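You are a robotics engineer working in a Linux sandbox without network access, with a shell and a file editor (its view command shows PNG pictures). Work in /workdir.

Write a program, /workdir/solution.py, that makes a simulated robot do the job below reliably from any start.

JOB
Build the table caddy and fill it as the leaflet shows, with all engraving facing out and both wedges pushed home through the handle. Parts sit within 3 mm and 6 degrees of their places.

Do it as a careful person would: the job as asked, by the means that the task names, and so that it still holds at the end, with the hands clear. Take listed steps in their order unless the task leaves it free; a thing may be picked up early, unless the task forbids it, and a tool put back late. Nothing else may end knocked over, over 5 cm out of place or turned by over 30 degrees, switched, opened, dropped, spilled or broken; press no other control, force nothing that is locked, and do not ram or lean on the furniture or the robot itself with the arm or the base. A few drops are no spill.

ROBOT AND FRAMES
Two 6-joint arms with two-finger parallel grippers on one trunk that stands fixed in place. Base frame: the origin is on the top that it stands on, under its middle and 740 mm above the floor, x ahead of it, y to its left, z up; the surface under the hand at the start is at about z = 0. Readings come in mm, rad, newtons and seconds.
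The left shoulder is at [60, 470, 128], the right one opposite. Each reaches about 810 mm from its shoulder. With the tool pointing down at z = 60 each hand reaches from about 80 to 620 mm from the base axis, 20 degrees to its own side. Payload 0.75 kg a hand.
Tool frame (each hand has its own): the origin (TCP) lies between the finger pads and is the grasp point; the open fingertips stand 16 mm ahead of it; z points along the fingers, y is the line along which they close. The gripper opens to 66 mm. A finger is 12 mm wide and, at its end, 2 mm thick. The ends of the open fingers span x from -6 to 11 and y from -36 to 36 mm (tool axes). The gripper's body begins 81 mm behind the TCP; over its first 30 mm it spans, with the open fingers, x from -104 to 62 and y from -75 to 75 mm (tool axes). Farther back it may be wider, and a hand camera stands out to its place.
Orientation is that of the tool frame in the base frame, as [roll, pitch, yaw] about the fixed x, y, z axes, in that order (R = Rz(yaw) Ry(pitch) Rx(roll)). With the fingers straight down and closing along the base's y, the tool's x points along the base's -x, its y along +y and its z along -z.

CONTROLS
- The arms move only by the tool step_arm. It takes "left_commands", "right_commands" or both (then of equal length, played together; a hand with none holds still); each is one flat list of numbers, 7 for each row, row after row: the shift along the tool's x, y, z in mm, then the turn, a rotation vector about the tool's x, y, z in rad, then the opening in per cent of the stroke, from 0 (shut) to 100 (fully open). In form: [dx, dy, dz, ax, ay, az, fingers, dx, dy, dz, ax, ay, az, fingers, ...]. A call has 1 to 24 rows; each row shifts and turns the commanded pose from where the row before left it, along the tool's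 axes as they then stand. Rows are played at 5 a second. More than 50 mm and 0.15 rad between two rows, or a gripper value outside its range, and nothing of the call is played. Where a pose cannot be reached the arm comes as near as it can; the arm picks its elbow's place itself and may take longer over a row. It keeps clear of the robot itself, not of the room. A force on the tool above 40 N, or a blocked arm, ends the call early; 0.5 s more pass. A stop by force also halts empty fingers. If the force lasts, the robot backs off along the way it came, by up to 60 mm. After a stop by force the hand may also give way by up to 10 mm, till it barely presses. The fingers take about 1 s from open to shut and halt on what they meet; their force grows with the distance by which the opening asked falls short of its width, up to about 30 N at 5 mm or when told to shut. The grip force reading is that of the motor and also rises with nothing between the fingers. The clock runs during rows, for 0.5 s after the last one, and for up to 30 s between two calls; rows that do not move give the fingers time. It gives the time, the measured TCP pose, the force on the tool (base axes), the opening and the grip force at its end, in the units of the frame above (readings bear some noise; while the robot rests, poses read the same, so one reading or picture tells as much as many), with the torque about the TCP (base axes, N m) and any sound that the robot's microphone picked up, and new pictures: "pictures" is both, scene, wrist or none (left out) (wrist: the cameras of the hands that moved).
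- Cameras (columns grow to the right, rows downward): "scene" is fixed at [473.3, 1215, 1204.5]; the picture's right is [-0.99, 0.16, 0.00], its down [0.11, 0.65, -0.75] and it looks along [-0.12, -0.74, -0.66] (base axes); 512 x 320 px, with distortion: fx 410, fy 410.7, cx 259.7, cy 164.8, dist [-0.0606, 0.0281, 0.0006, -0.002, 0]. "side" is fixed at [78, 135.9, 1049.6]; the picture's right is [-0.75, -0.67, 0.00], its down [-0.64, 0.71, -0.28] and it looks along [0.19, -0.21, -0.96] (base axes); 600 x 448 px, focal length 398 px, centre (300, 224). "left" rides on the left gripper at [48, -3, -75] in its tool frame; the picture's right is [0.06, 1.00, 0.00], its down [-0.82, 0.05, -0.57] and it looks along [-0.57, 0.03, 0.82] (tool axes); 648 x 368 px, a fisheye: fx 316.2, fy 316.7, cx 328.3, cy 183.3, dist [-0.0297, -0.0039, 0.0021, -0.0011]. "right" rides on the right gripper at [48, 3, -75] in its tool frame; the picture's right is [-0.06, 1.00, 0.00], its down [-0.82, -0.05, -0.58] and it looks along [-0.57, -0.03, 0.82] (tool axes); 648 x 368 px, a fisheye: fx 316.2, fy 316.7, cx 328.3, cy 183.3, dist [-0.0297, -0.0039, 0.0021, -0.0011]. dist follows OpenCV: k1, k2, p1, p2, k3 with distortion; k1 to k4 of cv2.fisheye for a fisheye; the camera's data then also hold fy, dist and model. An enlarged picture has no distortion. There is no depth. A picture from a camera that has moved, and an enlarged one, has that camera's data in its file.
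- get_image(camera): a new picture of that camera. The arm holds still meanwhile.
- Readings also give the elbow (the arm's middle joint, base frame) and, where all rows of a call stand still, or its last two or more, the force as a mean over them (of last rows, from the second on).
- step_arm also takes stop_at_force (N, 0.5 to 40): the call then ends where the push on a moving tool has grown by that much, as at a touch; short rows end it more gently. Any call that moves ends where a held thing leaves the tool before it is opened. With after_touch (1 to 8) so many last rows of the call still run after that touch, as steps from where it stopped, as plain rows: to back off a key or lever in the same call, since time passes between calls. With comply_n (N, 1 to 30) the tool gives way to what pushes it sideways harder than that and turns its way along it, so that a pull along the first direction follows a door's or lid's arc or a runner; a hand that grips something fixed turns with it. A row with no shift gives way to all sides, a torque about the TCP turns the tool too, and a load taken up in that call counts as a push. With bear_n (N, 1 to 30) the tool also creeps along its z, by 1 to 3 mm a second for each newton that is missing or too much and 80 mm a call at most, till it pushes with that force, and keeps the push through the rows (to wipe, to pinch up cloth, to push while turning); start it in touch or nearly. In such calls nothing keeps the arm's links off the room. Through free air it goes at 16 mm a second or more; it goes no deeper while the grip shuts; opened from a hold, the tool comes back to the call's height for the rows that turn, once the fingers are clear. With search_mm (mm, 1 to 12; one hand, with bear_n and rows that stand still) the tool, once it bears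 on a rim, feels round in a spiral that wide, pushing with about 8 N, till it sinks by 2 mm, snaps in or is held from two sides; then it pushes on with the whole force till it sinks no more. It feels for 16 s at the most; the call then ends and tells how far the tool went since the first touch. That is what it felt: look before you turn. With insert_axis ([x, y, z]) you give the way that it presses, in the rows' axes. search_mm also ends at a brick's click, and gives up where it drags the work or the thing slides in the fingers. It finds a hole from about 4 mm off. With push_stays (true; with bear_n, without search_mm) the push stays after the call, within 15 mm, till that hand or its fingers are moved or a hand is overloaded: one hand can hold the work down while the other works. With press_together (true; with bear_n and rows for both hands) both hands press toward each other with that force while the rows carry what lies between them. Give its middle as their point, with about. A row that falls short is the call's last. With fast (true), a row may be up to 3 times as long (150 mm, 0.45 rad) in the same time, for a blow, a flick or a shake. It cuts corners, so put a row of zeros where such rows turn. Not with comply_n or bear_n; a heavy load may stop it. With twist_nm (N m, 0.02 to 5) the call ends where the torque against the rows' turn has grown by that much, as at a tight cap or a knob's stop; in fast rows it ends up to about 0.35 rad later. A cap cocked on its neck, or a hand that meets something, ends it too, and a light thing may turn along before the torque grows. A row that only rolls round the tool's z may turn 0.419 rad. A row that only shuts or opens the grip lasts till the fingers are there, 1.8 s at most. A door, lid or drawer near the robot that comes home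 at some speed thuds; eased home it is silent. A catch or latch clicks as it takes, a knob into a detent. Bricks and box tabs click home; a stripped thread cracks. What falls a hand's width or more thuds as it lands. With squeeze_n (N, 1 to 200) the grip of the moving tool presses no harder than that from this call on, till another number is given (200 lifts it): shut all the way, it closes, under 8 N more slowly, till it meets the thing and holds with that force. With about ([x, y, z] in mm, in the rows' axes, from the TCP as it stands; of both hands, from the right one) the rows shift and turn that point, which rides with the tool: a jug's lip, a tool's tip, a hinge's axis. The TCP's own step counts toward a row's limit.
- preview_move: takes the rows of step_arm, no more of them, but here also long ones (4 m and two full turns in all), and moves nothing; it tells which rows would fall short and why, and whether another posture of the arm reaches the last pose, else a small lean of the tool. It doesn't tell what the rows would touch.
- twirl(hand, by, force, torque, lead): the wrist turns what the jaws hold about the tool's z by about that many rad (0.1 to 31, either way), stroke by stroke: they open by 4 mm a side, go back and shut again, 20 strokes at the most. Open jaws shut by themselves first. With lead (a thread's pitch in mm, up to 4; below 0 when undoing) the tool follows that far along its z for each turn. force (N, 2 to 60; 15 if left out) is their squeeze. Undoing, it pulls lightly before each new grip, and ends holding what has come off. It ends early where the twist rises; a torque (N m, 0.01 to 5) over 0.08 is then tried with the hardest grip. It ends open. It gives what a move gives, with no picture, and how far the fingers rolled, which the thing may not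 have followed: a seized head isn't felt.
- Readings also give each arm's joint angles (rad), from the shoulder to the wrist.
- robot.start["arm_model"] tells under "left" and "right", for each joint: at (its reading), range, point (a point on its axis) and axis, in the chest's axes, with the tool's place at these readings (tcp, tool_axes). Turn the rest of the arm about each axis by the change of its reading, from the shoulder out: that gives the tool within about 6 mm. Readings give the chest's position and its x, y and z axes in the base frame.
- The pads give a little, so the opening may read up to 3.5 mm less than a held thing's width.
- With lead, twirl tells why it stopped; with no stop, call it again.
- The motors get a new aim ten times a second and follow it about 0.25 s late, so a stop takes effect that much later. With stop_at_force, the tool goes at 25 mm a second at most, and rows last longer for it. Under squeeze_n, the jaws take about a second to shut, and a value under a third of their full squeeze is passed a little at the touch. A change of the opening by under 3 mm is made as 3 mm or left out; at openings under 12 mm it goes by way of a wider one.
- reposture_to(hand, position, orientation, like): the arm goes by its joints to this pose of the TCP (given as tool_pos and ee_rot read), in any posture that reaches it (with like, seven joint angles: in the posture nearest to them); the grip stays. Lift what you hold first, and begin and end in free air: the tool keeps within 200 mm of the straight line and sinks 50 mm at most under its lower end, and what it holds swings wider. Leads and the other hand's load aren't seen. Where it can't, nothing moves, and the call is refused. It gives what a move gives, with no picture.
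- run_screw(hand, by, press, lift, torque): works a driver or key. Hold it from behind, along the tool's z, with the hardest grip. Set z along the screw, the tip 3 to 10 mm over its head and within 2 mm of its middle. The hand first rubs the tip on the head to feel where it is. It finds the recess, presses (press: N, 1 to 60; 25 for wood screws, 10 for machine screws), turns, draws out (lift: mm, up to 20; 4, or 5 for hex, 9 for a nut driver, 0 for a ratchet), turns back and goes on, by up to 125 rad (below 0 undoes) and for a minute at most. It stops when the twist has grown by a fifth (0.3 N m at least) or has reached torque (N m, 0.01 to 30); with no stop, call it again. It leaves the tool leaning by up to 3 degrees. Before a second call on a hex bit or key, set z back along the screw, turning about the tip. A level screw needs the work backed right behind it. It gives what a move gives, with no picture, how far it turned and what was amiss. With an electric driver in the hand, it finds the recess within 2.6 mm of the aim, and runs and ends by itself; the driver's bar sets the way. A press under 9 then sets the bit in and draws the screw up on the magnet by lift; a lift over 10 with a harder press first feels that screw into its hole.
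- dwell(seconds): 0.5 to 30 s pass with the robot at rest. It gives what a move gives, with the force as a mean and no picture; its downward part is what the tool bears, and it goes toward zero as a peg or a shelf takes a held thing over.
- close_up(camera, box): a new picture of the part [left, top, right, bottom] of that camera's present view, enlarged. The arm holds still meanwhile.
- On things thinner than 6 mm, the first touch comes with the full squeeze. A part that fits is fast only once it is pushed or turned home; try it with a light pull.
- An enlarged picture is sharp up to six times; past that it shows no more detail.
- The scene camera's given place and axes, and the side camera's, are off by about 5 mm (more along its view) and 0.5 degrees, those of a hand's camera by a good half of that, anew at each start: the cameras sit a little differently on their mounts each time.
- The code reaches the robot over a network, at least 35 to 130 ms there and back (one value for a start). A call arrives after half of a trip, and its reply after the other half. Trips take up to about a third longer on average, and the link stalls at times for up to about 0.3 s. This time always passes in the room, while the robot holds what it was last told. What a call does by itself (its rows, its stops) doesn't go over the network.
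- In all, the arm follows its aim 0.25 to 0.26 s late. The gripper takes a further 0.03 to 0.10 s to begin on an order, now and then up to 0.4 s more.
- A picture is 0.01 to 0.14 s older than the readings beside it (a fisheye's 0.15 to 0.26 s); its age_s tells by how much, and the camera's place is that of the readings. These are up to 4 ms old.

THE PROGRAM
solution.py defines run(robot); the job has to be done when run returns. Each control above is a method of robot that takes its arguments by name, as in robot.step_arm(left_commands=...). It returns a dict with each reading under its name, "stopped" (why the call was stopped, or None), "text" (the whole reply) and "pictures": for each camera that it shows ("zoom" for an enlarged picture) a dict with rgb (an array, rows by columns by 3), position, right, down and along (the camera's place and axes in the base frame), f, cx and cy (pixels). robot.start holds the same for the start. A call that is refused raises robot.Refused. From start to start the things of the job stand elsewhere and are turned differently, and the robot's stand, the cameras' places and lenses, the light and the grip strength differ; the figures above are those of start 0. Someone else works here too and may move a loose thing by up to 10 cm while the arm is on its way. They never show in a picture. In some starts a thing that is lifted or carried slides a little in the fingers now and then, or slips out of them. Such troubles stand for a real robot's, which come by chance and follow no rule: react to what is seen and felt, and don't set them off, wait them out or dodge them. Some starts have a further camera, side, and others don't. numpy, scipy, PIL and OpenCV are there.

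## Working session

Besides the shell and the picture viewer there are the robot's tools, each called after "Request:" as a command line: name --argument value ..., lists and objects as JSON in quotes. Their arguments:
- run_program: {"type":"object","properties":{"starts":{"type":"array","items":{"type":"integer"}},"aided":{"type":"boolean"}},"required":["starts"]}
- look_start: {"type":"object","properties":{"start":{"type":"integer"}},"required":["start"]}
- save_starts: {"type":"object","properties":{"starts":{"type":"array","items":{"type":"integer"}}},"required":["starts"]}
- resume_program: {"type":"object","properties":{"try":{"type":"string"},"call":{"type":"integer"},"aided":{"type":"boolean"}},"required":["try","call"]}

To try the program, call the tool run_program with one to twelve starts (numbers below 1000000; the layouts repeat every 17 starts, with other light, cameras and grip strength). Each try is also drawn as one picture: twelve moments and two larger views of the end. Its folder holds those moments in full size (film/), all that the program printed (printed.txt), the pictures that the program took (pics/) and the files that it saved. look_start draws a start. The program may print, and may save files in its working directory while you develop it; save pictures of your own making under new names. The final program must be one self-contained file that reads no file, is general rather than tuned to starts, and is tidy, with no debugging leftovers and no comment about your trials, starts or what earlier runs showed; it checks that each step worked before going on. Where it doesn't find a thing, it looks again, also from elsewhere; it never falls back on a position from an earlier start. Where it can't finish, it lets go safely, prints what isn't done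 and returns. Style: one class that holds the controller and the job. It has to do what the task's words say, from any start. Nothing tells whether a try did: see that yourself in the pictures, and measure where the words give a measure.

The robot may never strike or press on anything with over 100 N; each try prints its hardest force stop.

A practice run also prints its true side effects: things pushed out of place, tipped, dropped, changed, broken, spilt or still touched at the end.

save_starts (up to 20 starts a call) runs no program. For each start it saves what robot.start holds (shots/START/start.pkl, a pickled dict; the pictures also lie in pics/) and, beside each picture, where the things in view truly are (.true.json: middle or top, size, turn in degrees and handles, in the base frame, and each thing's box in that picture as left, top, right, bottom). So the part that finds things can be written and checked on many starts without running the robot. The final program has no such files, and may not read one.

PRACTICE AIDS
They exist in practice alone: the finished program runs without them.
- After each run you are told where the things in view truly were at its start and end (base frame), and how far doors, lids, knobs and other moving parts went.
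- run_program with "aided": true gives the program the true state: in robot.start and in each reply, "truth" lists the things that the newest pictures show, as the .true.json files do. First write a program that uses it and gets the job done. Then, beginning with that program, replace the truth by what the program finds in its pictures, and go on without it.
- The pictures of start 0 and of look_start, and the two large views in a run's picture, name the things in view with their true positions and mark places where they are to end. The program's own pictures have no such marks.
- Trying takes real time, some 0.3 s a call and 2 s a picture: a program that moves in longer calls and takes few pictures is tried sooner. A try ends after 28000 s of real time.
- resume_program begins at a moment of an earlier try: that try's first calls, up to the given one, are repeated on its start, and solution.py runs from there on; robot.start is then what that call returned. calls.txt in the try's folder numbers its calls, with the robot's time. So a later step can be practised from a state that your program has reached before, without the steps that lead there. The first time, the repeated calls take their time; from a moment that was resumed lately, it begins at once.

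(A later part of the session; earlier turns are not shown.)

```bash
cd /workdir && cat src/f_handling.py src/g_finding.py
```

```text
    # ------------------------------------------------------------ handling

    def near(self, name):
        """A thing, and the flat parts around it whose edges help to place it."""
        middle = self.where(name)[:3, 3]
        return [name] + [other for other, thing in self.things.items() if thing.shape and thing.shape.flat
                         and np.linalg.norm(self.where(other)[:3, 3] - middle) < 200]

    def choose_grasp(self, hand, name, choices, here, goal, ignore=()):
        """The grasp, and the twin turn of the thing at its goal, that leave the most room at both ends.

        Either end may be None. Gives the room less the grasp's cost, the grasp and the twin.
        """
        how, scene, known = HANDLING[name], self.obstacles(hand, [name, *ignore], False), {}

        def room(T, grasp, leaving):
            key = (leaving, *T.round(1).ravel())
            if key not in known:
                rise = 25 + how.gates[0].level if leaving else 38
                opening = min(grasp.width + 10, grasp.opening) if leaving else grasp.opening
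                known[key] = 12
                for width, way in [(opening, shift(z=rise * share) @ T) for share in (0, 1, 0.5)] + [
                        (opening if leaving else STROKE, T @ shift(z=-grasp.clear - 25))]:
                    if known[key] > 2:
                        found = self.room_at(hand, way, empty_gripper(width), scene)
                        known[key] = min(known[key], found + grasp.press / 2)
                known[key] -= 0.1 * arm_joints(hand, T)[5] ** 2
            return known[key]

        best = (-np.inf, None, None)
        for grasp in sorted(choices, key=lambda grasp: grasp.cost):
            if 12 - grasp.cost <= best[0]:
                break
            first = 12 if here is None else room(here @ grasp.pose, grasp, False)
            for twin in how.twins if first > 2 else ():
                last = 12 if goal is None else room(goal @ inv(twin) @ grasp.pose, grasp, True)
                score = 0.9 * min(first, last) + 0.1 * max(first, last) - grasp.cost if last > 2 else -np.inf
                if score > best[0]:
                    best = (score, grasp, twin)
        return best

    def close_on(self, hand, name, grasp):
        """Comes to a thing along the fingers, looking on the way, and shuts them on it."""
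        self.grasp[hand], tolerance = grasp, min(0.15 * (grasp.opening - grasp.width), 1.5)

        def look():
            self.unsettle(name, 0.1)
            self.look(hand, self.near(name), self.outline(name), True)
            if name in self.missing:
                raise RuntimeError(f"the {name} isn't where it was")

        def hover():
            goal = self.where(name) @ grasp.pose
            return goal @ shift(z=-grasp.clear), -16 * goal[:3, 2], [(0, 0, TIP)]

        self.travel(hand, self.where(name) @ grasp.pose @ shift(z=-grasp.clear - 25), 3)
        look()
        self.grip(hand, grasp.opening)
        for _ in range(3):
            self.settle(hand, *hover(), tolerance)
            look()
            if self.miss(hand, *hover()) < 1.5 * tolerance:
                break
        self.slide(hand, self.where(name) @ grasp.pose @ shift(z=grasp.press), 8, 1)
        self.grip(hand, 0, squeeze_n=grasp.squeeze)
        if not self.holds(hand):
            self.let_go(hand)
            raise RuntimeError(f"the fingers missed the {name}")

    def holds(self, hand):
        return -4 < self.reply[hand + "_opening"] - self.grasp[hand].width < 2.5

    def let_go(self, hand):
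        """Opens the fingers and draws them back."""
        grasp = self.grasp[hand]
        self.grip(hand, min(grasp.opening, grasp.width + 10))
        self.adrift.add(hand)
        self.play(hand, [self.aim[hand] @ shift(z=-share * (grasp.clear + 28)) for share in np.arange(1, 7) / 6])
        self.open_wide(hand)

    def seize(self, hand, name, grasp, twin):
        """Shuts the fingers on a thing, which goes along with them from then on."""
        self.close_on(hand, name, grasp)
        off = gap(self.where(name) @ grasp.pose, self.where(hand)) * [1, 0, 1, 0, 1, 0]
        self.put(name, inv(grasp.pose @ screw(off)) @ twin, np.zeros(6), hand)
        self.loosen(name, spread(0.3, 0.4, 0.3, 0.7, 0.3, 0.7), self.where(hand) @ shift(z=TIP - 5))
        self.unsettle(name, 0.5)

    def pick(self, hand, name, grasp, twin):
        """Takes a thing out of its rest."""
        how, out = HANDLING[name], 38 * Z
        if self.things[name].parent == "base":
            out = self.seat(name)[:3, :3] @ how.back * (how.gates[0].level + 20)
        self.park(OTHER[hand])
        self.seize(hand, name, grasp, twin)
        self.slide(hand, shift(*out) @ self.where(hand), 8)

    def meeting(self, name, choices):
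        """One of some grasps, and a pose in the air for a held plate at which the other hand can take it so."""
        giver = self.things[name].parent
        taker, found = OTHER[giver], []
        body, held, scene = self.body(giver), self.relative(giver, name), self.obstacles(giver, other_arm=False)
        turns = Rotation.from_quat(self.random.normal(size=(4000, 4))).as_matrix()
        for R, grasp in zip(turns, itertools.cycle(choices)):
            T = pose(R, self.random.uniform((220, -120, 220), (400, 120, 340))) @ shift(*-SHAPES[name].middle)
            joints = [self.reach(hand, T @ tool) for hand, tool in (
                (giver, held), (taker, grasp.pose), (taker, grasp.pose @ shift(z=-grasp.clear - 35)))]
            if all(q is not None for q in joints):
                ease = min(np.min(joints - JOINT_LOW), np.min(JOINT_HIGH - joints), 0.5)
                found.append((grasp.cost / 20 - ease, len(found), grasp, T, joints))
        for _, _, grasp, T, joints in sorted(found):
            arm = gather(links(giver, joints[0]))
            both_arms = Record(planes=np.vstack([scene.planes, arm.planes]), points=scene.points)
            if self.clearance(giver, joints[0], body, scene) > 35 and all(
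                    self.clearance(taker, q, empty_gripper(STROKE), both_arms) > 35 for q in joints[1:]):
                return grasp, T
        raise RuntimeError(f"the hands can't pass the {name}")

    def hand_over(self, name, choices, twin):
        """Passes a held plate to the other hand, which takes it in one of some grasps."""
        giver = self.things[name].parent
        taker, (grasp, T) = OTHER[giver], self.meeting(name, choices)
        self.travel(giver, self.tool_for(name, T), 3)
        self.unsettle(name)
        self.look(giver, [name], self.outline(name), True)
        sight = T[:3, 2] * np.sign(T[:3, 2] @ (T[:3, 3] - SHOULDER[taker] - 500 * Z))
        if self.watch(taker, self.outline(name), heading(sight), min(np.arccos(-sight[2]) / DEG, 75), 240, 0, [name]):
            self.look(taker, [name], self.outline(name), True)
        self.seize(taker, name, grasp, twin)
        self.unsettle(name, 0.5)
        self.let_go(giver)
        self.park(giver)

    def rescue(self, name, goal):
        """Takes a fallen plate as best it can, and passes it on till it is held as its goal asks. Tells if so."""
        how, here, same = HANDLING[name], self.where(name), np.eye(4)
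        _, final, twin = self.choose_grasp(how.hand, name, how.grasps, None, goal)
        helps = [grasp for grasp in how.rescues if final and apart(grasp, final) > 6]
        helped, second, _ = self.choose_grasp(OTHER[how.hand], name, helps, here, None)
        alone, first, _ = self.choose_grasp(how.hand, name, how.rescues, here, None)
        if helps and alone > helped + 3:
            self.pick(how.hand, name, first, same)
            self.hand_over(name, [grasp for grasp in helps if not grasp.press and apart(grasp, first) > 6], same)
        elif second:
            self.pick(OTHER[how.hand], name, second, same)
        else:
            return False
        self.hand_over(name, [final], twin)
        return True

    def tool_for(self, name, T):
        """The tool pose that puts a held thing at T."""
        return T @ inv(self.relative(name, self.things[name].parent))

    def seat(self, name):
        """Where a part belongs, going by the part that guides it in."""
        host = HANDLING[name].host
        return self.where(host) @ inv(ON_BASE[host]) @ ON_BASE[name]

    def offset(self, name, T):
        """How far a thing's feet lie from where they would with the thing at T."""
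        return apply(self.where(name), HANDLING[name].feet) - apply(T, HANDLING[name].feet)

    def focus(self, name):
        return np.vstack([apply(self.where("base"), corners(-106, 106, -66, 66, 0, WALL)), self.outline(name)])

    def observe(self, hand, name, rough=False):
        """Looks at a part and the caddy together. Tells whether the picture shows both."""
        for loose in (name, "base"):
            self.unsettle(loose, 0.05)
        if self.things[name].parent == OTHER[hand]:
            self.look(OTHER[hand], self.near("base") + [name], self.focus(name), rough)
        seen = self.look(hand, self.near("base") + [name], self.focus(name), rough)
        return name in seen and len(seen) > 1

    def inspect(self, hand, name):
        """Looks at a part and the caddy from the views that suit it."""
        seen = False
        for bearing, tilt in HANDLING[name].views:
            points = np.vstack([apply(T, HANDLING[name].feet) for T in (self.where(name), self.seat(name))])
            points = np.vstack([points + step for step in corners(-15, 15, -15, 15, 10, 25)])
            if self.watch(hand, points, bearing, tilt, 320, ignore=[name, "base"]):
                seen |= self.observe(hand, name, not seen)
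        return seen

    def enter(self, name, seat, gate, side, aside, look):
        """Gets a held thing into an opening, with the corner on one side leading.

        A tab has next to no play along its slot. So the plate is tilted till one corner leads, that corner is
        dipped in, and the plate is slid to the slot's end, where it drops.
        """
        hand, how = self.things[name].parent, HANDLING[name]
        low = gate.corner * [side, 1, 1]
        lean = shift(-side * gate.inset) @ shift(*low) @ turn("z", -side * gate.tilt) @ shift(*-low)
        onward, up, across = (seat(0)[:3, :3] @ axis for axis in (side * X, how.back, Z))

        def advanced(T, depth):
            if up[2] < 0.9:
                return shift(*-depth * up) @ T
            return self.dipped(hand, T, apply(self.relative(name, hand), low), depth)

        def hover():
            entry = self.tool_for(name, shift(*0.3 * aside) @ seat(gate.level - 1) @ lean)
            above = advanced(entry, -4)
            foot, points = (apply(self.relative(name, hand), p) for p in (low, how.feet))
            return above, 18 * unit(apply(above, foot) - apply(entry, foot)) + 7 * aside, points

        def lead(axis):
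            return (apply(self.where(name), low) - apply(seat(gate.level), low)) @ axis

        def dip(depth):
            self.play(hand, [advanced(self.aim[hand], depth * share) for share in (0.4, 0.7, 1)], 1)

        for _ in range(3):
            self.settle(hand, *hover(), 0.65, 6)
            look()
            if self.miss(hand, *hover()) < 0.85:
                break
        for _ in range(3):
            if lead(up) + gate.depth > 0.6:
                dip(lead(up) + gate.depth)
        for _ in range(6):
            if gate.tilt and side and lead(up) > -gate.drop and lead(onward) < gate.play:
                step = 3 * onward - np.clip(0.7 * lead(across), -1.5, 1.5) * across
                self.play(hand, [shift(*step * share) @ self.aim[hand] for share in (0.5, 1)])
        if lead(up) > -gate.drop:
            dip(5)
        look(True)
        return lead(up) < -np.clip(gate.depth + 0.4, 1.8, 3)

    def short_of(self, name, T):
        """How much further in a thing has to go to be at T."""
        return (self.offset(name, T) @ T[:3, :3] @ HANDLING[name].back).max()

    def sink(self, name, seat, level, look):
        """Moves on a thing that has entered its opening, and tells whether it got to a level."""
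        for push in (1, 3):
            free = self.ease(self.things[name].parent, self.tool_for(name, seat(level - push)))
            look(True)
            if not free or self.short_of(name, seat(level)) < (2.5 if level else 1.5):
                break
        return (self.short_of(name, seat(level)) < (4 if level else 3)
                and np.abs(self.offset(name, seat(level))).max() < 7)

    def lower(self, name, place, gates, aside, look, stray=0.0):
        """Brings a held thing through its openings to its place, and tells whether it got there."""
        hand, back = self.things[name].parent, HANDLING[name].back

        def seat(level):
            return place() @ shift(*level * back)

        def passes(gate, side, end):
            off = shift(*np.cross(back, self.random.normal(size=3)) * stray)
            levels = [gate.level - 6] * (gate.level > end + 12) + [end]
            return (self.enter(name, lambda level: seat(level) @ off, gate, side, aside, look)
                    and all(self.sink(name, seat, level, look) for level in levels))

        inner = 1 if place()[:3, 0] @ (SHOULDER[hand] - place()[:3, 3]) > 0 else -1
        return all(any(passes(gate, inner * side, end) for side in gate.sides)
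                   for gate, end in zip(gates, [below.level + 8 for below in gates[1:]] + [0]))

    def set_in(self, name):
        """Puts a held part into the caddy. If it won't go, it is drawn out, seen afresh, and aimed a little off."""
        hand, how = self.things[name].parent, HANDLING[name]
        aside = self.seat(name)[:3, :3] @ how.aside

        def look(touched=False):
            for loose in (name, "base") if touched else ():
                self.unsettle(loose, 0.35)
            self.observe(OTHER[hand], name, touched)

        def above():
            start = shift(*15 * aside * (how.gates[0].level < WALL)) @ self.seat(name)
            return self.tool_for(name, start @ shift(*(how.gates[0].level + 25) * how.back))

        self.travel(hand, above())
        for stray in (0, 0.4, 0.8):
            if not self.inspect(OTHER[hand], name):
                raise RuntimeError(f"the {name} isn't seen over the caddy")
            if self.lower(name, lambda: self.seat(name), how.gates, aside, look, stray):
                return self.leave(name, "base")
            self.slide(hand, above(), 6)
            self.unsettle(name, 0.5)
            self.unsettle("base", 0.5)
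        raise RuntimeError(f"the {name} doesn't go in")

    def leave(self, name, parent):
        """Lets go of a thing where it now rests."""
        hand = self.things[name].parent
        self.put(name, self.relative(name, parent), np.zeros(6), parent)
        self.unsettle(name)
        self.let_go(hand)

    def set_down(self, name, T, parent=None):
        """Stands a held thing on the table or in a rack, at a pose in that frame."""
        hand = self.things[name].parent

        def place():
            return self.where(parent) @ T if parent else T

        for stray in (0, 1, 1.5):
            self.travel(hand, self.tool_for(name, shift(z=40) @ place()))
            self.unsettle(name, 0.5)
            self.look(hand, self.near(name), self.outline(name), True)
            if self.lower(name, place, [gate(16, sides=(0, 0))], np.zeros(3), lambda *_: None, stray):
                doubt = spread(2, 0.5, 0.6, 1.5, 0.3, 0.3) if parent else spread(2, 2, 0.3, 0.1, 0.1, 0)
                self.put(name, T, doubt, parent)
                return self.let_go(hand)
            self.slide(hand, shift(z=25) @ self.where(hand), 6)
        raise RuntimeError(f"the {name} can't be set down")

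    # ------------------------------------------------------------ finding

    def visit(self, points, tilt, distance, swing=0.0, roll=0.0, ignore=(), hand=None):
        """Brings a camera to view some points from its shoulder's side, or swung from there. Gives its hand."""
        middle = points.mean(0)
        hand = hand or HANDS[int(middle[1] < 60)]
        self.park(OTHER[hand])
        outward, ahead = ((p - SHOULDER[hand]) * [1, 1, 0] for p in (middle, PARKED[hand][:3, 3]))
        far, short = np.linalg.norm(outward), distance * np.sin(tilt * DEG)
        needed = np.arccos(np.clip((far ** 2 + short ** 2 - 230 ** 2) / (2 * far * short), -1, 1)) / DEG
        bearing = heading(outward) + swing + np.copysign(needed, np.cross(ahead, outward)[2]) * (swing == 0)
        return hand if self.watch(hand, points, bearing, tilt, distance, roll, ignore) else None

    def scan(self, place, hand=None, swing=0.0):
        """Takes a picture of the table around a place, to search in."""
        hand = self.visit(np.array([[*place, 0.0]]), 20 + abs(swing) / 3, 350, swing, ignore=list(self.things), hand=hand)
        if hand:
            view, own = self.snap(hand), self.arm(hand)
            shown = self.visible_edges(view, self.match(view, ["base", "deck", *IN_RACK], True), self.state)
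            known = np.vstack([np.zeros(3), *(apply(self.where(name), edges[0]) for name, edges in shown.items())])
            arms = gather(own[:2] + own[3:] + self.arm(OTHER[hand])).planes
            self.scans.append(make_scan(view, self.where(hand + " camera"), arms, known))

    def scan_more(self, last):
        """Scans where a thing was last, from a new side, or else where the table has been seen least."""
        if last is not None:
            place = last[:2] + self.random.normal(size=2) * 8 * len(self.scans)
            return self.scan(place, HANDS[len(self.scans) % 2], self.random.uniform(-50, 50))
        seen = np.vstack([np.zeros(3), *(scan.ends[scan.free] for scan in self.scans)])
        counts, xs, ys = np.histogram2d(seen[:, 0], seen[:, 1], (range(130, 610, 60), range(-610, 200, 60)))
        x, y = np.unravel_index(np.argmin((counts + 1) * self.random.uniform(1, 3, counts.shape)), counts.shape)
        self.scan((xs[x] + 30, ys[y] + 30))

    def search_fallen(self, name, last, wrong):
        """Searches for a plate by its outline, around its last pose and however it may lie or lean."""
        shape, count, noise = SHAPES[name], 16000, self.random.standard_t
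        screens = gather(self.scene([name])).planes
        sights = [(scan, edge_distances(scan.sectors), scan.free * np.linalg.norm(scan.ends - scan.camera[:3, 3], axis=2)
                   * first_cuts(screens, scan.camera[:3, 3], scan.ends.reshape(-1, 3), 0).reshape(scan.free.shape))
                  for scan in self.scans[-6:]]
        angles = np.c_[heading(last[:3, 0]) + 20 * noise(1.5, count),
                       np.clip(self.random.uniform(-40, 220, count), 0, 180) + 3 * noise(3, count), 3 * noise(1, count)]
        R = Rotation.from_euler("ZXZ", angles, degrees=True).as_matrix()
        middles = (apply(last, shape.middle) + 45 * noise(4, (count, 3))) * [1, 1, 0]
        corners = np.vstack([shape.points[::4], shape.covered]) - shape.middle
        middles[:, 2] = shape.thick / 2 * np.abs(R[:, 2, 2]) + rest_heights(
            screens, corners @ R.transpose(0, 2, 1) + middles[:, None])
        for step in (12, 9, 7, 5, 4, 3, 2, 1.5, 1, 0.5):
            scores = sum(outline_gains(shape, R, middles, *sight, 2 + step) for sight in sights) / len(sights)
            for place in wrong:
                scores[np.linalg.norm(middles - place, axis=1) < 12] = -1
            best = np.argsort(-scores)[:int(20 * step)]
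            moves = self.random.normal(size=(20 * len(best), 6)) * step * spread(1, 1, 0.7, 1.2, 0.6, 0.6)
            moves *= self.random.uniform(size=(len(moves), 1)) * (np.arange(len(moves)) >= len(best))[:, None]
            R = np.tile(R[best], (20, 1, 1)) @ Rotation.from_rotvec(moves[:, 3:]).as_matrix()
            middles = np.tile(middles[best], (20, 1)) + moves[:, :3]
        T = pose(R[0], middles[0]) @ shift(*-shape.middle)
        return 3 * scores.max(), T @ FLIP[0] if name == "deck" and T[2, 2] < 0 else T

    def search(self, name, wrong):
        """How well the scans show a thing where they show it best, and its pose there. Wrong places are left out."""
        shape, screens = SHAPES[name], gather(self.scene([name, *self.carried(name)])).planes
        marks, results = [evidence(scan, COLOURS.get(name, WOOD), screens) for scan in self.scans], []
        swing, count = np.pi if name in HANDLING else 0.4, 20000 if name in (*CONDIMENTS, *WEDGES) else 6000
        for stance in stances(name):
            places = self.random.uniform((40, -680, -swing), (700, 400, swing), (count, 3))
            for step in (20, 12, 8, 5, 3, 2, 1):
                scores = likeness(shape, stance, places, self.scans, marks)
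                if shape.profile:
                    scores *= (distances(screens, places * [1, 1, 0] + 22 * Z) > 2) * (0.75 + stance[2, 2] / 4)
                for place in wrong:
                    scores[np.linalg.norm(places[:, :2] - place[:2], axis=1) < 30] = 0
                elite = places[np.argsort(-scores)[:5 * step]]
                places = np.vstack([elite, np.repeat(elite, 30, 0)])
                places[len(elite):] += self.random.normal(size=(30 * len(elite), 3)) * step * [1, 1, 0.01]
            results.append((scores.max(), shift(*elite[0, :2]) @ turn("z", elite[0, 2] / DEG) @ stance))
        return max(results, key=lambda result: result[0])

    def suppose(self, name, T):
        """Takes a thing to rest at about the pose that a search gave."""
        self.put(name, T, np.zeros(6))
        doubt = spread(8, 8, 4, 6, 6, 5) if name in (*IN_RACK, "deck") else spread(8, 8, 0.3, 0.1, 0.1, 3)
        self.loosen(name, doubt * (0.4 if name in IN_RACK else 1), shift(*apply(T, SHAPES[name].middle)))

    def forget(self, name, last=np.eye(4)):
        """Takes a thing out of the scene until it is found. It is kept far below its last pose."""
        self.put(name, pose(last[:3, :3], (*last[:2, 3], -5000)), np.zeros(6))

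    def study(self, name, swing, hand=None):
        """A close picture of a thing: from above if it lies, and from aslant if it stands."""
        names, lying = [name, *self.carried(name)], SHAPES[name].flat == (abs(self.where(name)[2, 2]) > 0.5)
        points = self.outline(*names)
        hand = self.visit(points, 18 if lying else 42, 285, swing, ignore=names, hand=hand)
        return hand and self.snap(hand, np.vstack([points + step for step in corners(-15, 15, -15, 15, 0, 0)]))

    def confirm(self, name, T, hand=None):
        """Looks closely at where a search has a thing. Tells whether it is there, either way round."""
        middle, names, shares = apply(T, SHAPES[name].middle), [name, *self.carried(name)], []
        choices = sorted([T, shift(*middle) @ turn("z", 180) @ shift(*-middle) @ T], key=lambda T: T[0, 0])
        self.suppose(name, T)
        view = self.study(name, 0, hand)
        for choice in choices if view else ():
            self.suppose(name, choice)
            fit = self.fit(view, names, True)
            shares.append(fit.found / max(sum(fit.count.values()), len(self.outline(name)) / 4, 75))
        if max(shares, default=0) < 0.6:
            return False
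        self.suppose(name, choices[int(shares[1] > shares[0] + 0.03)])
        return bool(self.match(view, names, True))

    def confirm_fallen(self, name, T):
        self.suppose(name, T)
        return sum(self.check(name, swing) for swing in (35, 0, -35)) > 1

    def find(self, name, confirm, last=None):
        """Searches for a thing and makes sure of it. As long as it isn't found, more of the table is scanned."""
        wrong, fallen = [], last is not None and name in (*IN_RACK, "deck")
        for _ in range(8):
            score, T = self.search_fallen(name, last, wrong) if fallen else self.search(name, wrong)
            if score > 0.1:
                if confirm(name, T):
                    return
                wrong = wrong[-2:] + [apply(T, SHAPES[name].middle)]
            self.forget(name, T if last is None else last)
            for _ in range(2):
                self.scan_more(None if last is None else apply(last, SHAPES[name].middle))
        raise RuntimeError(f"the {name} isn't found")

    def face(self, view, name):
        """Turns a plate's model round if the side in view shows that the engraving is on the other."""
        half, bottom, top = ENGRAVED[name]
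        T = inv(self.where(view.hand + " camera")) @ self.where(name)
        front = inv(T)[2, 3] > 0
        grid = np.stack(np.meshgrid(np.arange(-half, half, 0.5), np.arange(bottom, top, 0.5),
                                    THICK * (front - 0.5)), -1)[:, :, 0]
        patch = sample(view.rgb, project(view, apply(T, grid))).mean(2).astype(np.uint8)
        ink = np.mean(patch < 0.8 * cv2.dilate(cv2.medianBlur(patch, 5), np.ones((13, 13))))
        if (ink > 0.17) != front and abs(unit(T[:3, 3]) @ T[:3, 2]) > 0.3:
            self.put(name, self.things[name].pose @ screw(self.state[self.slots[name]]) @ FLIP[0],
                     spread(0.5, 0.5, 0.5, 1, 0.3, 0.3), self.things[name].parent)
        return ink

    def check(self, name, swing):
        """Looks again at a thing where it should be, and tells whether it is there."""
        self.unsettle(name)
        names, view = {name, *self.carried(name)}, self.study(name, swing, HANDLING[name].hand)
        view = view or self.study(name, swing, OTHER[HANDLING[name].hand])
        if not view or len(self.match(view, self.near(name), True) & names) <= len(self.missing & names):
            return False
        if name in ENGRAVED:
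            self.face(view, name)
        return True

    def locate(self, name):
        """Makes sure where a thing is: where it was last, or else wherever a new search finds it."""
        last = self.where(name)
        if last[2, 3] < -100 or not any(self.check(name, swing) for swing in ((30, 55) if name in IN_RACK else (0, 40))):
            self.scans = []
            self.forget(name, last)
            for hand, swing in itertools.product(HANDS, (-35, 35)):
                self.scan(apply(last, SHAPES[name].middle)[:2], hand, swing)
            self.find(name, self.confirm_fallen if name in (*IN_RACK, "deck") else self.confirm, last)

    def confirm_racks(self, name, T):
        """Looks for the plates in the main rack."""
        self.suppose(name, T)
        for part, slot in IN_RACK.items():
            self.put(part, slot, spread(1.5, 0.3, 0.6, 1.5, 0.3, 0.2), name)
        plates, seen = list(IN_RACK)[:5], set()
        for swing in (-25, 30):
            if self.visit(self.outline(*plates), 35, 330, swing, ignore=[name, *plates], hand="left"):
                seen |= self.look("left", plates, self.outline(*plates), True)
        return len(seen) > 3

    def confirm_leaflet(self, name, T):
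        self.put(name, T, np.zeros(6))
        return True

    def calibrate(self, hand):
        """Looks at the base from several sides, which shows how the arm's joints differ from their readings."""
        self.scans, seen = [], 0
        for tilt, distance, swing, roll in [(15, 300, 0, 0), (25, 280, 0, 70), (25, 280, 0, -70), (48, 320, 20, 0)]:
            if "base" in self.things:
                points = self.outline("base")
                seen += bool(self.visit(points, tilt, distance, swing, roll, ["base"], hand)
                             and self.look(hand, ["base"], points, True))
            if not seen:
                for place in SCANS["base"]:
                    self.scan(place, hand)
                self.find("base", lambda name, T: self.confirm(name, T, hand))
                seen = 1

    def survey(self):
        """Finds everything on the table, while the hands keep out of what hasn't been seen."""
        for hand in HANDS:
            self.park(hand)
        for hand in HANDS[::-1]:
            self.calibrate(hand)
        self.scans = []
        for place in SCANS["left"]:
            self.scan(place, "left")
        self.find("racks", self.confirm_racks)
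        self.put("walls", np.eye(4), np.zeros(6), "racks")
        del self.unexplored["side"]
        for place in SCANS["right"]:
            self.scan(place, "right")
        self.find("leaflet", self.confirm_leaflet)
        del self.unexplored["back"]
        for name in ("deck", *CONDIMENTS[::-1]):
            self.find(name, self.confirm)
        del self.unexplored["table"]
```

```bash
cd /workdir && cat src/h_job.py src/z_run.py; cat aid.py dev_all.py dev_drop.py
```

```text
    # ------------------------------------------------------------ the job

    def loose_condiments(self):
        return [name for name in CONDIMENTS if self.things[name].parent is None]

    def in_the_way(self, parts, margin):
        """The loose condiments that stand near some (pose, solids) pairs."""
        planes = np.vstack([placed(*part) for part in parts])
        return [name for name in self.loose_condiments() if distances(planes, self.outline(name)).min() < margin]

    def free_spots(self, name):
        """Places on the table to stand a condiment, away from the work, the roomiest first."""
        spots = lattice(range(160, 560, 20), range(-560, -200, 20), [6])
        far = np.linalg.norm((spots - SHOULDER[HANDLING[name].hand])[:, :2], axis=1)
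        room = np.minimum(distances(gather(self.scene([name])).planes, spots), 100)
        for T in (SITE, self.where("base")):
            room = np.minimum(room, np.linalg.norm(spots - T[:3, 3], axis=1) - 190)
        room -= np.abs(far - 380) / 12
        return [shift(*spot[:2]) for spot in spots[np.argsort(-room)[:40:8]]]

    def fetch(self, name, goals, depth=0):
        """Takes a thing in a grasp that suits one of some goals, after making room for that. Gives the goal."""
        how = HANDLING[name]
        for goal in goals:
            task = how.hand, name, how.grasps, self.where(name), goal
            score, grasp, twin = self.choose_grasp(*task)
            others = [other for other in self.loose_condiments() if other != name]
            if score < 5 and others and depth < 2:
                best, ideal, _ = self.choose_grasp(*task, others)
                if ideal and (best > max(score + 2, 0) or not grasp):
                    T = self.where(name) @ ideal.pose
                    ways = [T, shift(z=38) @ T, T @ shift(z=-ideal.clear - 25)]
                    for other in self.in_the_way([part for way in ways for part in gripper(way, STROKE)], 10):
                        if other != name:
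                            self.put_aside(other, depth + 1)
                    score, grasp, twin = self.choose_grasp(*task)
            if grasp:
                self.pick(how.hand, name, grasp, twin)
                return goal
        return goals[0] if how.rescues and self.rescue(name, goals[0]) else None

    def persist(self, name, step):
        """Finds a thing and does a step with it until that has worked, and clears up after each mishap."""
        trouble = None
        for _ in range(6):
            try:
                self.locate(name)
                if step():
                    return
                trouble = f"the {name} isn't in its place"
            except (RuntimeError, self.robot.Refused) as error:
                trouble = error
                self.recover()
        raise RuntimeError(trouble)

    def put_aside(self, name, depth=0):
        """Stands a condiment where it is out of the way."""
        def step():
            spot = self.fetch(name, self.free_spots(name), depth)
            if spot is None:
                raise RuntimeError(f"no room to take the {name}")
            self.set_down(name, spot)
            return self.check(name, 0)

        self.persist(name, step)

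    def rack_plaque(self):
        """Stands the plaque in a slot that has come free, since it is in the way of the hand that takes the wedges."""
        def step():
            if self.fetch("plaque", [self.where("racks") @ SPARE_SLOT]) is None:
                raise RuntimeError("no room to take the plaque")
            self.travel("left", self.tool_for("plaque", shift(z=60) @ self.seat("plaque") @ shift(y=WALL)))
            self.inspect("right", "plaque")
            self.set_down("plaque", SPARE_SLOT, "racks")
            return True

        self.persist("plaque", step)

    def recover(self):
        """Frees both hands. What is still held goes back to a rest, and what has fallen has to be found again."""
        for hand in HANDS:
            for name in self.carried(hand):
                if not self.holds(hand):
                    way = HANDLING[name].gates[0].level / 2
                    if span(self.relative(name, "base"), ON_BASE[name] @ shift(*way * HANDLING[name].back)) < way + 25:
                        self.put(name, ON_BASE[name], np.zeros(6), "base")
                    else:
                        self.forget(name, self.where(name))
        for hand in HANDS:
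            if self.opening[hand] == 0 and not self.carried(hand):
                self.realign(hand)
                self.let_go(hand)
            elif self.clearance(hand, self.true_joints(hand), self.body(hand), self.obstacles(hand)) < MARGIN / 2:
                self.realign(hand)
                self.slide(hand, self.where(hand) @ shift(z=-30), 6)
        for name in self.carried("left") + self.carried("right"):
            self.put_back(name)

    def put_back(self, name):
        """Stands a held thing on the table or in its rack. If it is held awkwardly, it is laid down where there is room."""
        hand = self.things[name].parent
        self.park(OTHER[hand])
        body, scene = self.body(hand), self.obstacles(hand)
        if name in CONDIMENTS:
            spots = [spot @ spin for spot in self.free_spots(name) for spin in HANDLING[name].twins]
            return self.set_down(name, max(spots, key=lambda T: min(self.room_at(
                hand, self.tool_for(name, shift(z=40) @ T), body, scene), 25)))
        if name in IN_RACK and any(self.grasp[hand] is grasp for grasp in HANDLING[name].grasps):
            return self.set_down(name, SPARE_SLOT if name == "plaque" else IN_RACK[name], "racks")
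        spots = lattice(range(150, 520, 40), range(-450, 250, 40), [body.points[:, 2].max() + 40])
        above = max((shift(*spot) @ turn("z", self.random.uniform(-180, 180)) @ DOWN for spot in spots),
                    key=lambda T: self.room_at(hand, shift(z=-15) @ T, body, scene) - abs(T[1, 3]) / 100)
        self.travel(hand, above)
        self.ease(hand, shift(z=-42) @ above)
        self.forget(name, self.where(name))
        self.let_go(hand)

    def base_way(self):
        """Poses along which the base can slide and turn to its site, one way round or the other."""
        start, planes = self.where("base"), gather(self.scene(["base", *CONDIMENTS])).planes
        angle = (heading(SITE[:3, 0]) - heading(start[:3, 0]) + 90) % 180 - 90
        shares, ways = np.linspace(0, 1, 13), []
        for k in range(150):
            bulge, pace = self.random.normal(size=3) * [k / 3, k / 3, 0], np.exp(self.random.normal() * k / 150)
            total = angle - np.copysign(180, angle) * (k % 2) * (abs(angle) > 70)
            way = [shift(*s * (SITE - start)[:3, 3] + 4 * s * (1 - s) * bulge) @ start @ turn("z", total * s ** pace)
                   for s in shares]
            rubs = [max(12 - distances(planes, apply(T, BASE.points[::3])).min(), 0) for T in way]
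            ways.append((sum(rubs) + k / 30, k, way))
        return min(ways)[2]

    def slide_base(self):
        """Slides the base to where both arms reach all of it, and tells whether it is there."""
        if abs(gap(self.where("base"), SITE)[5]) > np.pi / 2:
            self.put("base", self.where("base") @ turn("z", 180), spread(0.5, 0.5, 0.3, 0.1, 0.1, 0.2))
        way, hand = self.base_way(), HANDLING["base"].hand
        scene = self.obstacles(hand, ["base", *CONDIMENTS], False)
        rooms = [min(self.room_at(hand, T @ grasp.pose @ shift(z=-back), empty_gripper(grasp.opening), scene)
                     for T in way for back in (8, 34)) for grasp in BASE_GRASPS]
        grasp = BASE_GRASPS[np.argmax(rooms)]
        swept = [part for T in way for part in [(T, BASE.solids), *gripper(T @ grasp.pose, STROKE)]]
        for name in self.in_the_way(swept + [(SITE, [WORK_SPACE])], 20):
            self.put_aside(name)
        if span(self.where("base"), SITE) < 18:
            return True
        if max(rooms) < 0:
            raise RuntimeError("no room to slide the base")
        self.park(OTHER[hand])
        self.close_on(hand, "base", grasp)
        hold = self.relative(hand, "base")
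        self.slide(hand, shift(z=4) @ self.where(hand), 4)
        self.play(hand, [arm_frames(hand, self.trimmed(hand, shift(z=4) @ T @ hold))[-1] for T in way[1:]], 2)
        self.play(hand, [blend(self.aim[hand], shift(z=3) @ self.read[hand], 0.7)], 1)
        T = self.where(hand) @ inv(hold)
        self.suppose("base", shift(*T[:2, 3], SITE[2, 3]) @ turn("z", heading(T[:3, 0])))
        self.let_go(hand)
        return False

    def at_home(self, name):
        """Looks at a part that has been let go, and tells whether it sits in its place."""
        seen = self.inspect(OTHER[HANDLING[name].hand], name)
        T, back = ON_BASE[name], HANDLING[name].back
        error = inv(T) @ self.relative(name, "base")
        feet = apply(error, HANDLING[name].feet) - HANDLING[name].feet
        up = Z if name in (*CONDIMENTS, "deck") else Y
        return (seen and (feet @ back).max() < (4 if name in CONDIMENTS else 1.8) and np.abs(feet).max() < 4.5
                and up @ error[:3, :3] @ up > np.cos(8 * DEG))

    def install(self, name):
        """Brings a part to its place in the caddy."""
        def step():
            if self.things[name].parent == "base" and self.at_home(name):
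                return True
            self.locate("base")
            if self.fetch(name, [self.seat(name)]) is None:
                if name not in CONDIMENTS:
                    raise RuntimeError(f"no room to handle the {name}")
                self.put_aside(name)
                return False
            self.set_in(name)
            return self.at_home(name)

        self.persist(name, step)

    def do_job(self):
        """Builds and fills the caddy in the leaflet's order."""
        left = list(ORDER)
        try:
            self.survey()
            self.persist("base", self.slide_base)
            while left:
                if left[0] == WEDGES[0]:
                    self.rack_plaque()
                self.install(left[0])
                del left[0]
        except (RuntimeError, self.robot.Refused) as trouble:
            print(f"Stopped, since {trouble}. Not in place: {', '.join(left)}.")
        for step in (self.recover, lambda: self.park("left"), lambda: self.park("right")):
            try:
                step()
            except (RuntimeError, self.robot.Refused) as trouble:
                print(f"The hands aren't clear, since {trouble}.")

def run(robot):
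    CaddyJob(robot).do_job()
from dev import *
class Aid(Dev):
    NAMES={'ketchup bottle':'ketchup','mustard bottle':'mustard','salt shaker':'salt','pepper shaker':'pepper','toothpick dispenser':'toothpicks'}
    def search(s,name,wrong):
        t=time.process_time(); r=super().search(name,wrong); s.log('SEARCH',name,round(r[0],2),apply(r[1],SHAPES[name].middle).round(),round(heading(r[1][:3,0])),'up' if r[1][2,2]>.5 else 'lying',len(s.scans),f'{time.process_time()-t:.1f}s'); return r
    def confirm(s,name,T,hand=None):
        ok=super().confirm(name,T,hand); T=s.where(name); s.log('CONFIRM',name,bool(ok),apply(T,SHAPES[name].middle).round(1),round(heading(T[:3,0]),1),'tilt',round(np.degrees(np.arccos(np.clip(T[2,2],-1,1))),1)); return ok
    def scan(s,*a,**k):
        n=len(s.scans); super().scan(*a,**k)
        if len(s.scans)>n: s.scans[-1].n=s.n; s.log('scan',s.n,a)
    def truth(s,*names):
        for t in s.robot.last.get('truth',[]):
            if any(n in t['name'] for n in names): s.log('   truth',t['name'],t['centre'],t['yaw'],t['tilt'])
    def run_in(s,hand,goal,back):
        super().run_in(hand,goal,back)
        T=s.where(hand); s.log('   run',hand,'err',T[:3,3]-goal[:3,3],np.degrees(rotvec(T[:3,:3]@goal[:3,:3].T)),'q',np.degrees(arm_joints(hand,T)-arm_joints(hand,goal)),'F',s.reply[hand+'_wrist_force'])
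    def miss(s,*a):
        m=super().miss(*a); s.log('      miss',round(m,2)); return m
    def rel(s,name,place=None):
        s.log(name,'vs place',deg(gap(ON_BASE[name] if place is None else place,s.relative(name,'base'))).round(1))
    def enter(s,name,seat,gate,side,aside,look):
        ok=super().enter(name,seat,gate,side,aside,look); s.log('ENTER',name,gate.level,gate.tilt*side,ok,s.offset(name,seat(gate.level)).ravel().round(1),'F',s.reply[s.things[name].parent+'_wrist_force']); return ok
    def sink(s,name,seat,level,look):
        ok=super().sink(name,seat,level,look); s.log('SINK',name,level,ok,s.offset(name,seat(level)).ravel().round(1),'F',s.reply[s.things[name].parent+'_wrist_force'],'base',xyz(s.where('base'))[[0,1,5]].round()); return ok
    def choose_grasp(s,hand,name,choices,here,goal,ignore=()):
        t=time.process_time(); r=super().choose_grasp(hand,name,choices,here,goal,ignore)
        if r[1] is None: s.log('GRASP none',hand,name,len(choices),f'{time.process_time()-t:.1f}s'); return r
        ends=[T@r[1].pose for T in (here,None if goal is None else goal@inv(r[2])) if T is not None]
        s.log('GRASP',hand,name,round(r[0],1),'w',r[1].width,'at',apply(r[1].pose,[PAD,0,TIP]).round(),'q',*[np.degrees(arm_joints(hand,A)).round() for A in ends],'z',*[A[:3,2] for A in ends],f'{time.process_time()-t:.1f}s')
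        return r
    def seize(s,hand,name,*a):
        super().seize(hand,name,*a); s.log('SEIZED',hand,name,'opening',s.reply[hand+'_opening'])
    def meeting(s,name,choices):
        t=time.process_time(); g,T=super().meeting(name,choices); s.log('MEET',name,len(choices),apply(g.pose,[PAD,0,TIP]).round(),xyz(T).round(),f'{time.process_time()-t:.1f}s'); return g,T
    def search_fallen(s,name,last,wrong):
        t=time.process_time(); r=super().search_fallen(name,last,wrong); s.log('FALLEN',name,round(r[0],2),apply(r[1],SHAPES[name].middle).round(),'n',r[1][:3,2],'x',r[1][:3,0],len(s.scans),f'{time.process_time()-t:.1f}s')
        pickle.dump((s.memory(),name,last,wrong,[c.n for c in s.scans]),open(f'fallen_{s.n:03d}.pkl','wb')); return r
    def rescue(s,name,goal):
        ok=super().rescue(name,goal); s.log('RESCUE',name,ok); return ok
    def watch(s,hand,points,*a,**k):
        ok=super().watch(hand,points,*a,**k); d=points.mean(0)-s.where(hand+' camera')[:3,3]
        s.log('watch',hand,[round(float(x)) for x in a[:4]],ok,'got',round(heading(d)),round(np.degrees(np.arccos(-unit(d)[2]))),round(np.linalg.norm(d))); return ok
    def realign(s,hand):
        a=s.read[hand]; super().realign(hand); s.log('realign',hand,round(span(a,s.read[hand]),1),hand in s.adrift)
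    def face(s,view,name):
        ink=super().face(view,name); s.log('INK',name,view.n,round(ink,3))
    def check(s,name,swing):
        ok=super().check(name,swing); s.log('CHECK',name,swing,ok,apply(s.where(name),SHAPES[name].middle).round(1),'n',s.where(name)[:3,2]); return ok
    def at_home(s,name):
        ok=super().at_home(name); s.rel(name); s.log('HOME' if ok else 'NOTE not home',name); return ok
    def pick(s,hand,name,*a):
        super().pick(hand,name,*a); s.mark('held_'+name.replace(' ','_'))
    def install(s,name):
        super().install(name); s.mark(name.replace(' ','_'))
    def survey(s):
        super().survey(); s.calib(); s.mark('surveyed')
    def put_aside(s,name,depth=0):
        s.log('NOTE aside',name); super().put_aside(name,depth)
    def slide_base(s):
        ok=super().slide_base(); s.log('BASE',ok,xyz(s.where('base'))[[0,1,5]].round())
        if ok: s.mark('based')
        return ok
    def recover(s):
        if sys.exc_info()[0]: s.log('NOTE',sys.exc_info()[1],'|',' '.join(f.name for f in traceback.extract_tb(sys.exc_info()[2])[1:])); s.mark(f'trouble{s.robot.calls}')
        super().recover()
    def guarded(s,f):
        try: f()
        except Exception: s.log(traceback.format_exc())
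        s.log('cpu',round(time.process_time()))

class Dropper(Aid):
    """practice: lets each listed thing fall once while it is carried"""
    TRUE={'first':'','second':'','end wall':'end wall','long wall':'engraved','handle':'handle','deck':'deck','wedge':'wedge','plaque':'plaque','salt':'salt','pepper':'pepper','toothpicks':'toothpick','ketchup':'ketchup','mustard':'mustard'}
    def arm_drops(s,names,seed):
        s.drops=set(names); s.dice=np.random.default_rng(seed); s.cut=None
    def set_in(s,name):
        if name in getattr(s,'drops',()):
            s.drops.discard(name); s.cut=(name,min(s.dice.uniform(0.25,1.25),1.0))
        super().set_in(name)
    def play(s,hand,aims,rest=0,**o):
        if getattr(s,'cut',None) and s.carried(hand) and len(aims)>2:
            (name,f),s.cut=s.cut,None; k=max(int(f*len(aims)),2)
            super().play(hand,aims[:k-1],0 if f<1 else 3)
            s.opening[hand]=min(s.grasp[hand].width+9,66)
            try: super().play(hand,aims[k-1:k+1],2)
            except RuntimeError: pass
            s.opening[hand]=0; s.reply[hand+'_opening']=0
            s.dropped=name; s.log('NOTE DROP',name,round(f,2),xyz(s.where(name)).round())
            raise RuntimeError('dropped')
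        super().play(hand,aims,rest,**o)
    def snap(s,hand,points=None):
        v=super().snap(hand,points)
        if getattr(s,'dropped',None) and points is None:
            key=[w for k,w in s.TRUE.items() if w and k in s.dropped]
            s.truth(*key)
        return v
    def rescue(s,name,goal):
        s.dropped=None; return super().rescue(name,goal)
import sys
sys.path.insert(0,'/workdir')
from aid import *
def run(robot):
    j=Aid(robot)
    j.guarded(j.do_job)
import sys
sys.path.insert(0,'/workdir')
from aid import *
def run(robot):
    j=Dropper(robot)
    j.arm_drops(ORDER,int(abs(robot.start['left_tool_pos'][0])*10))
    j.guarded(j.do_job)
```

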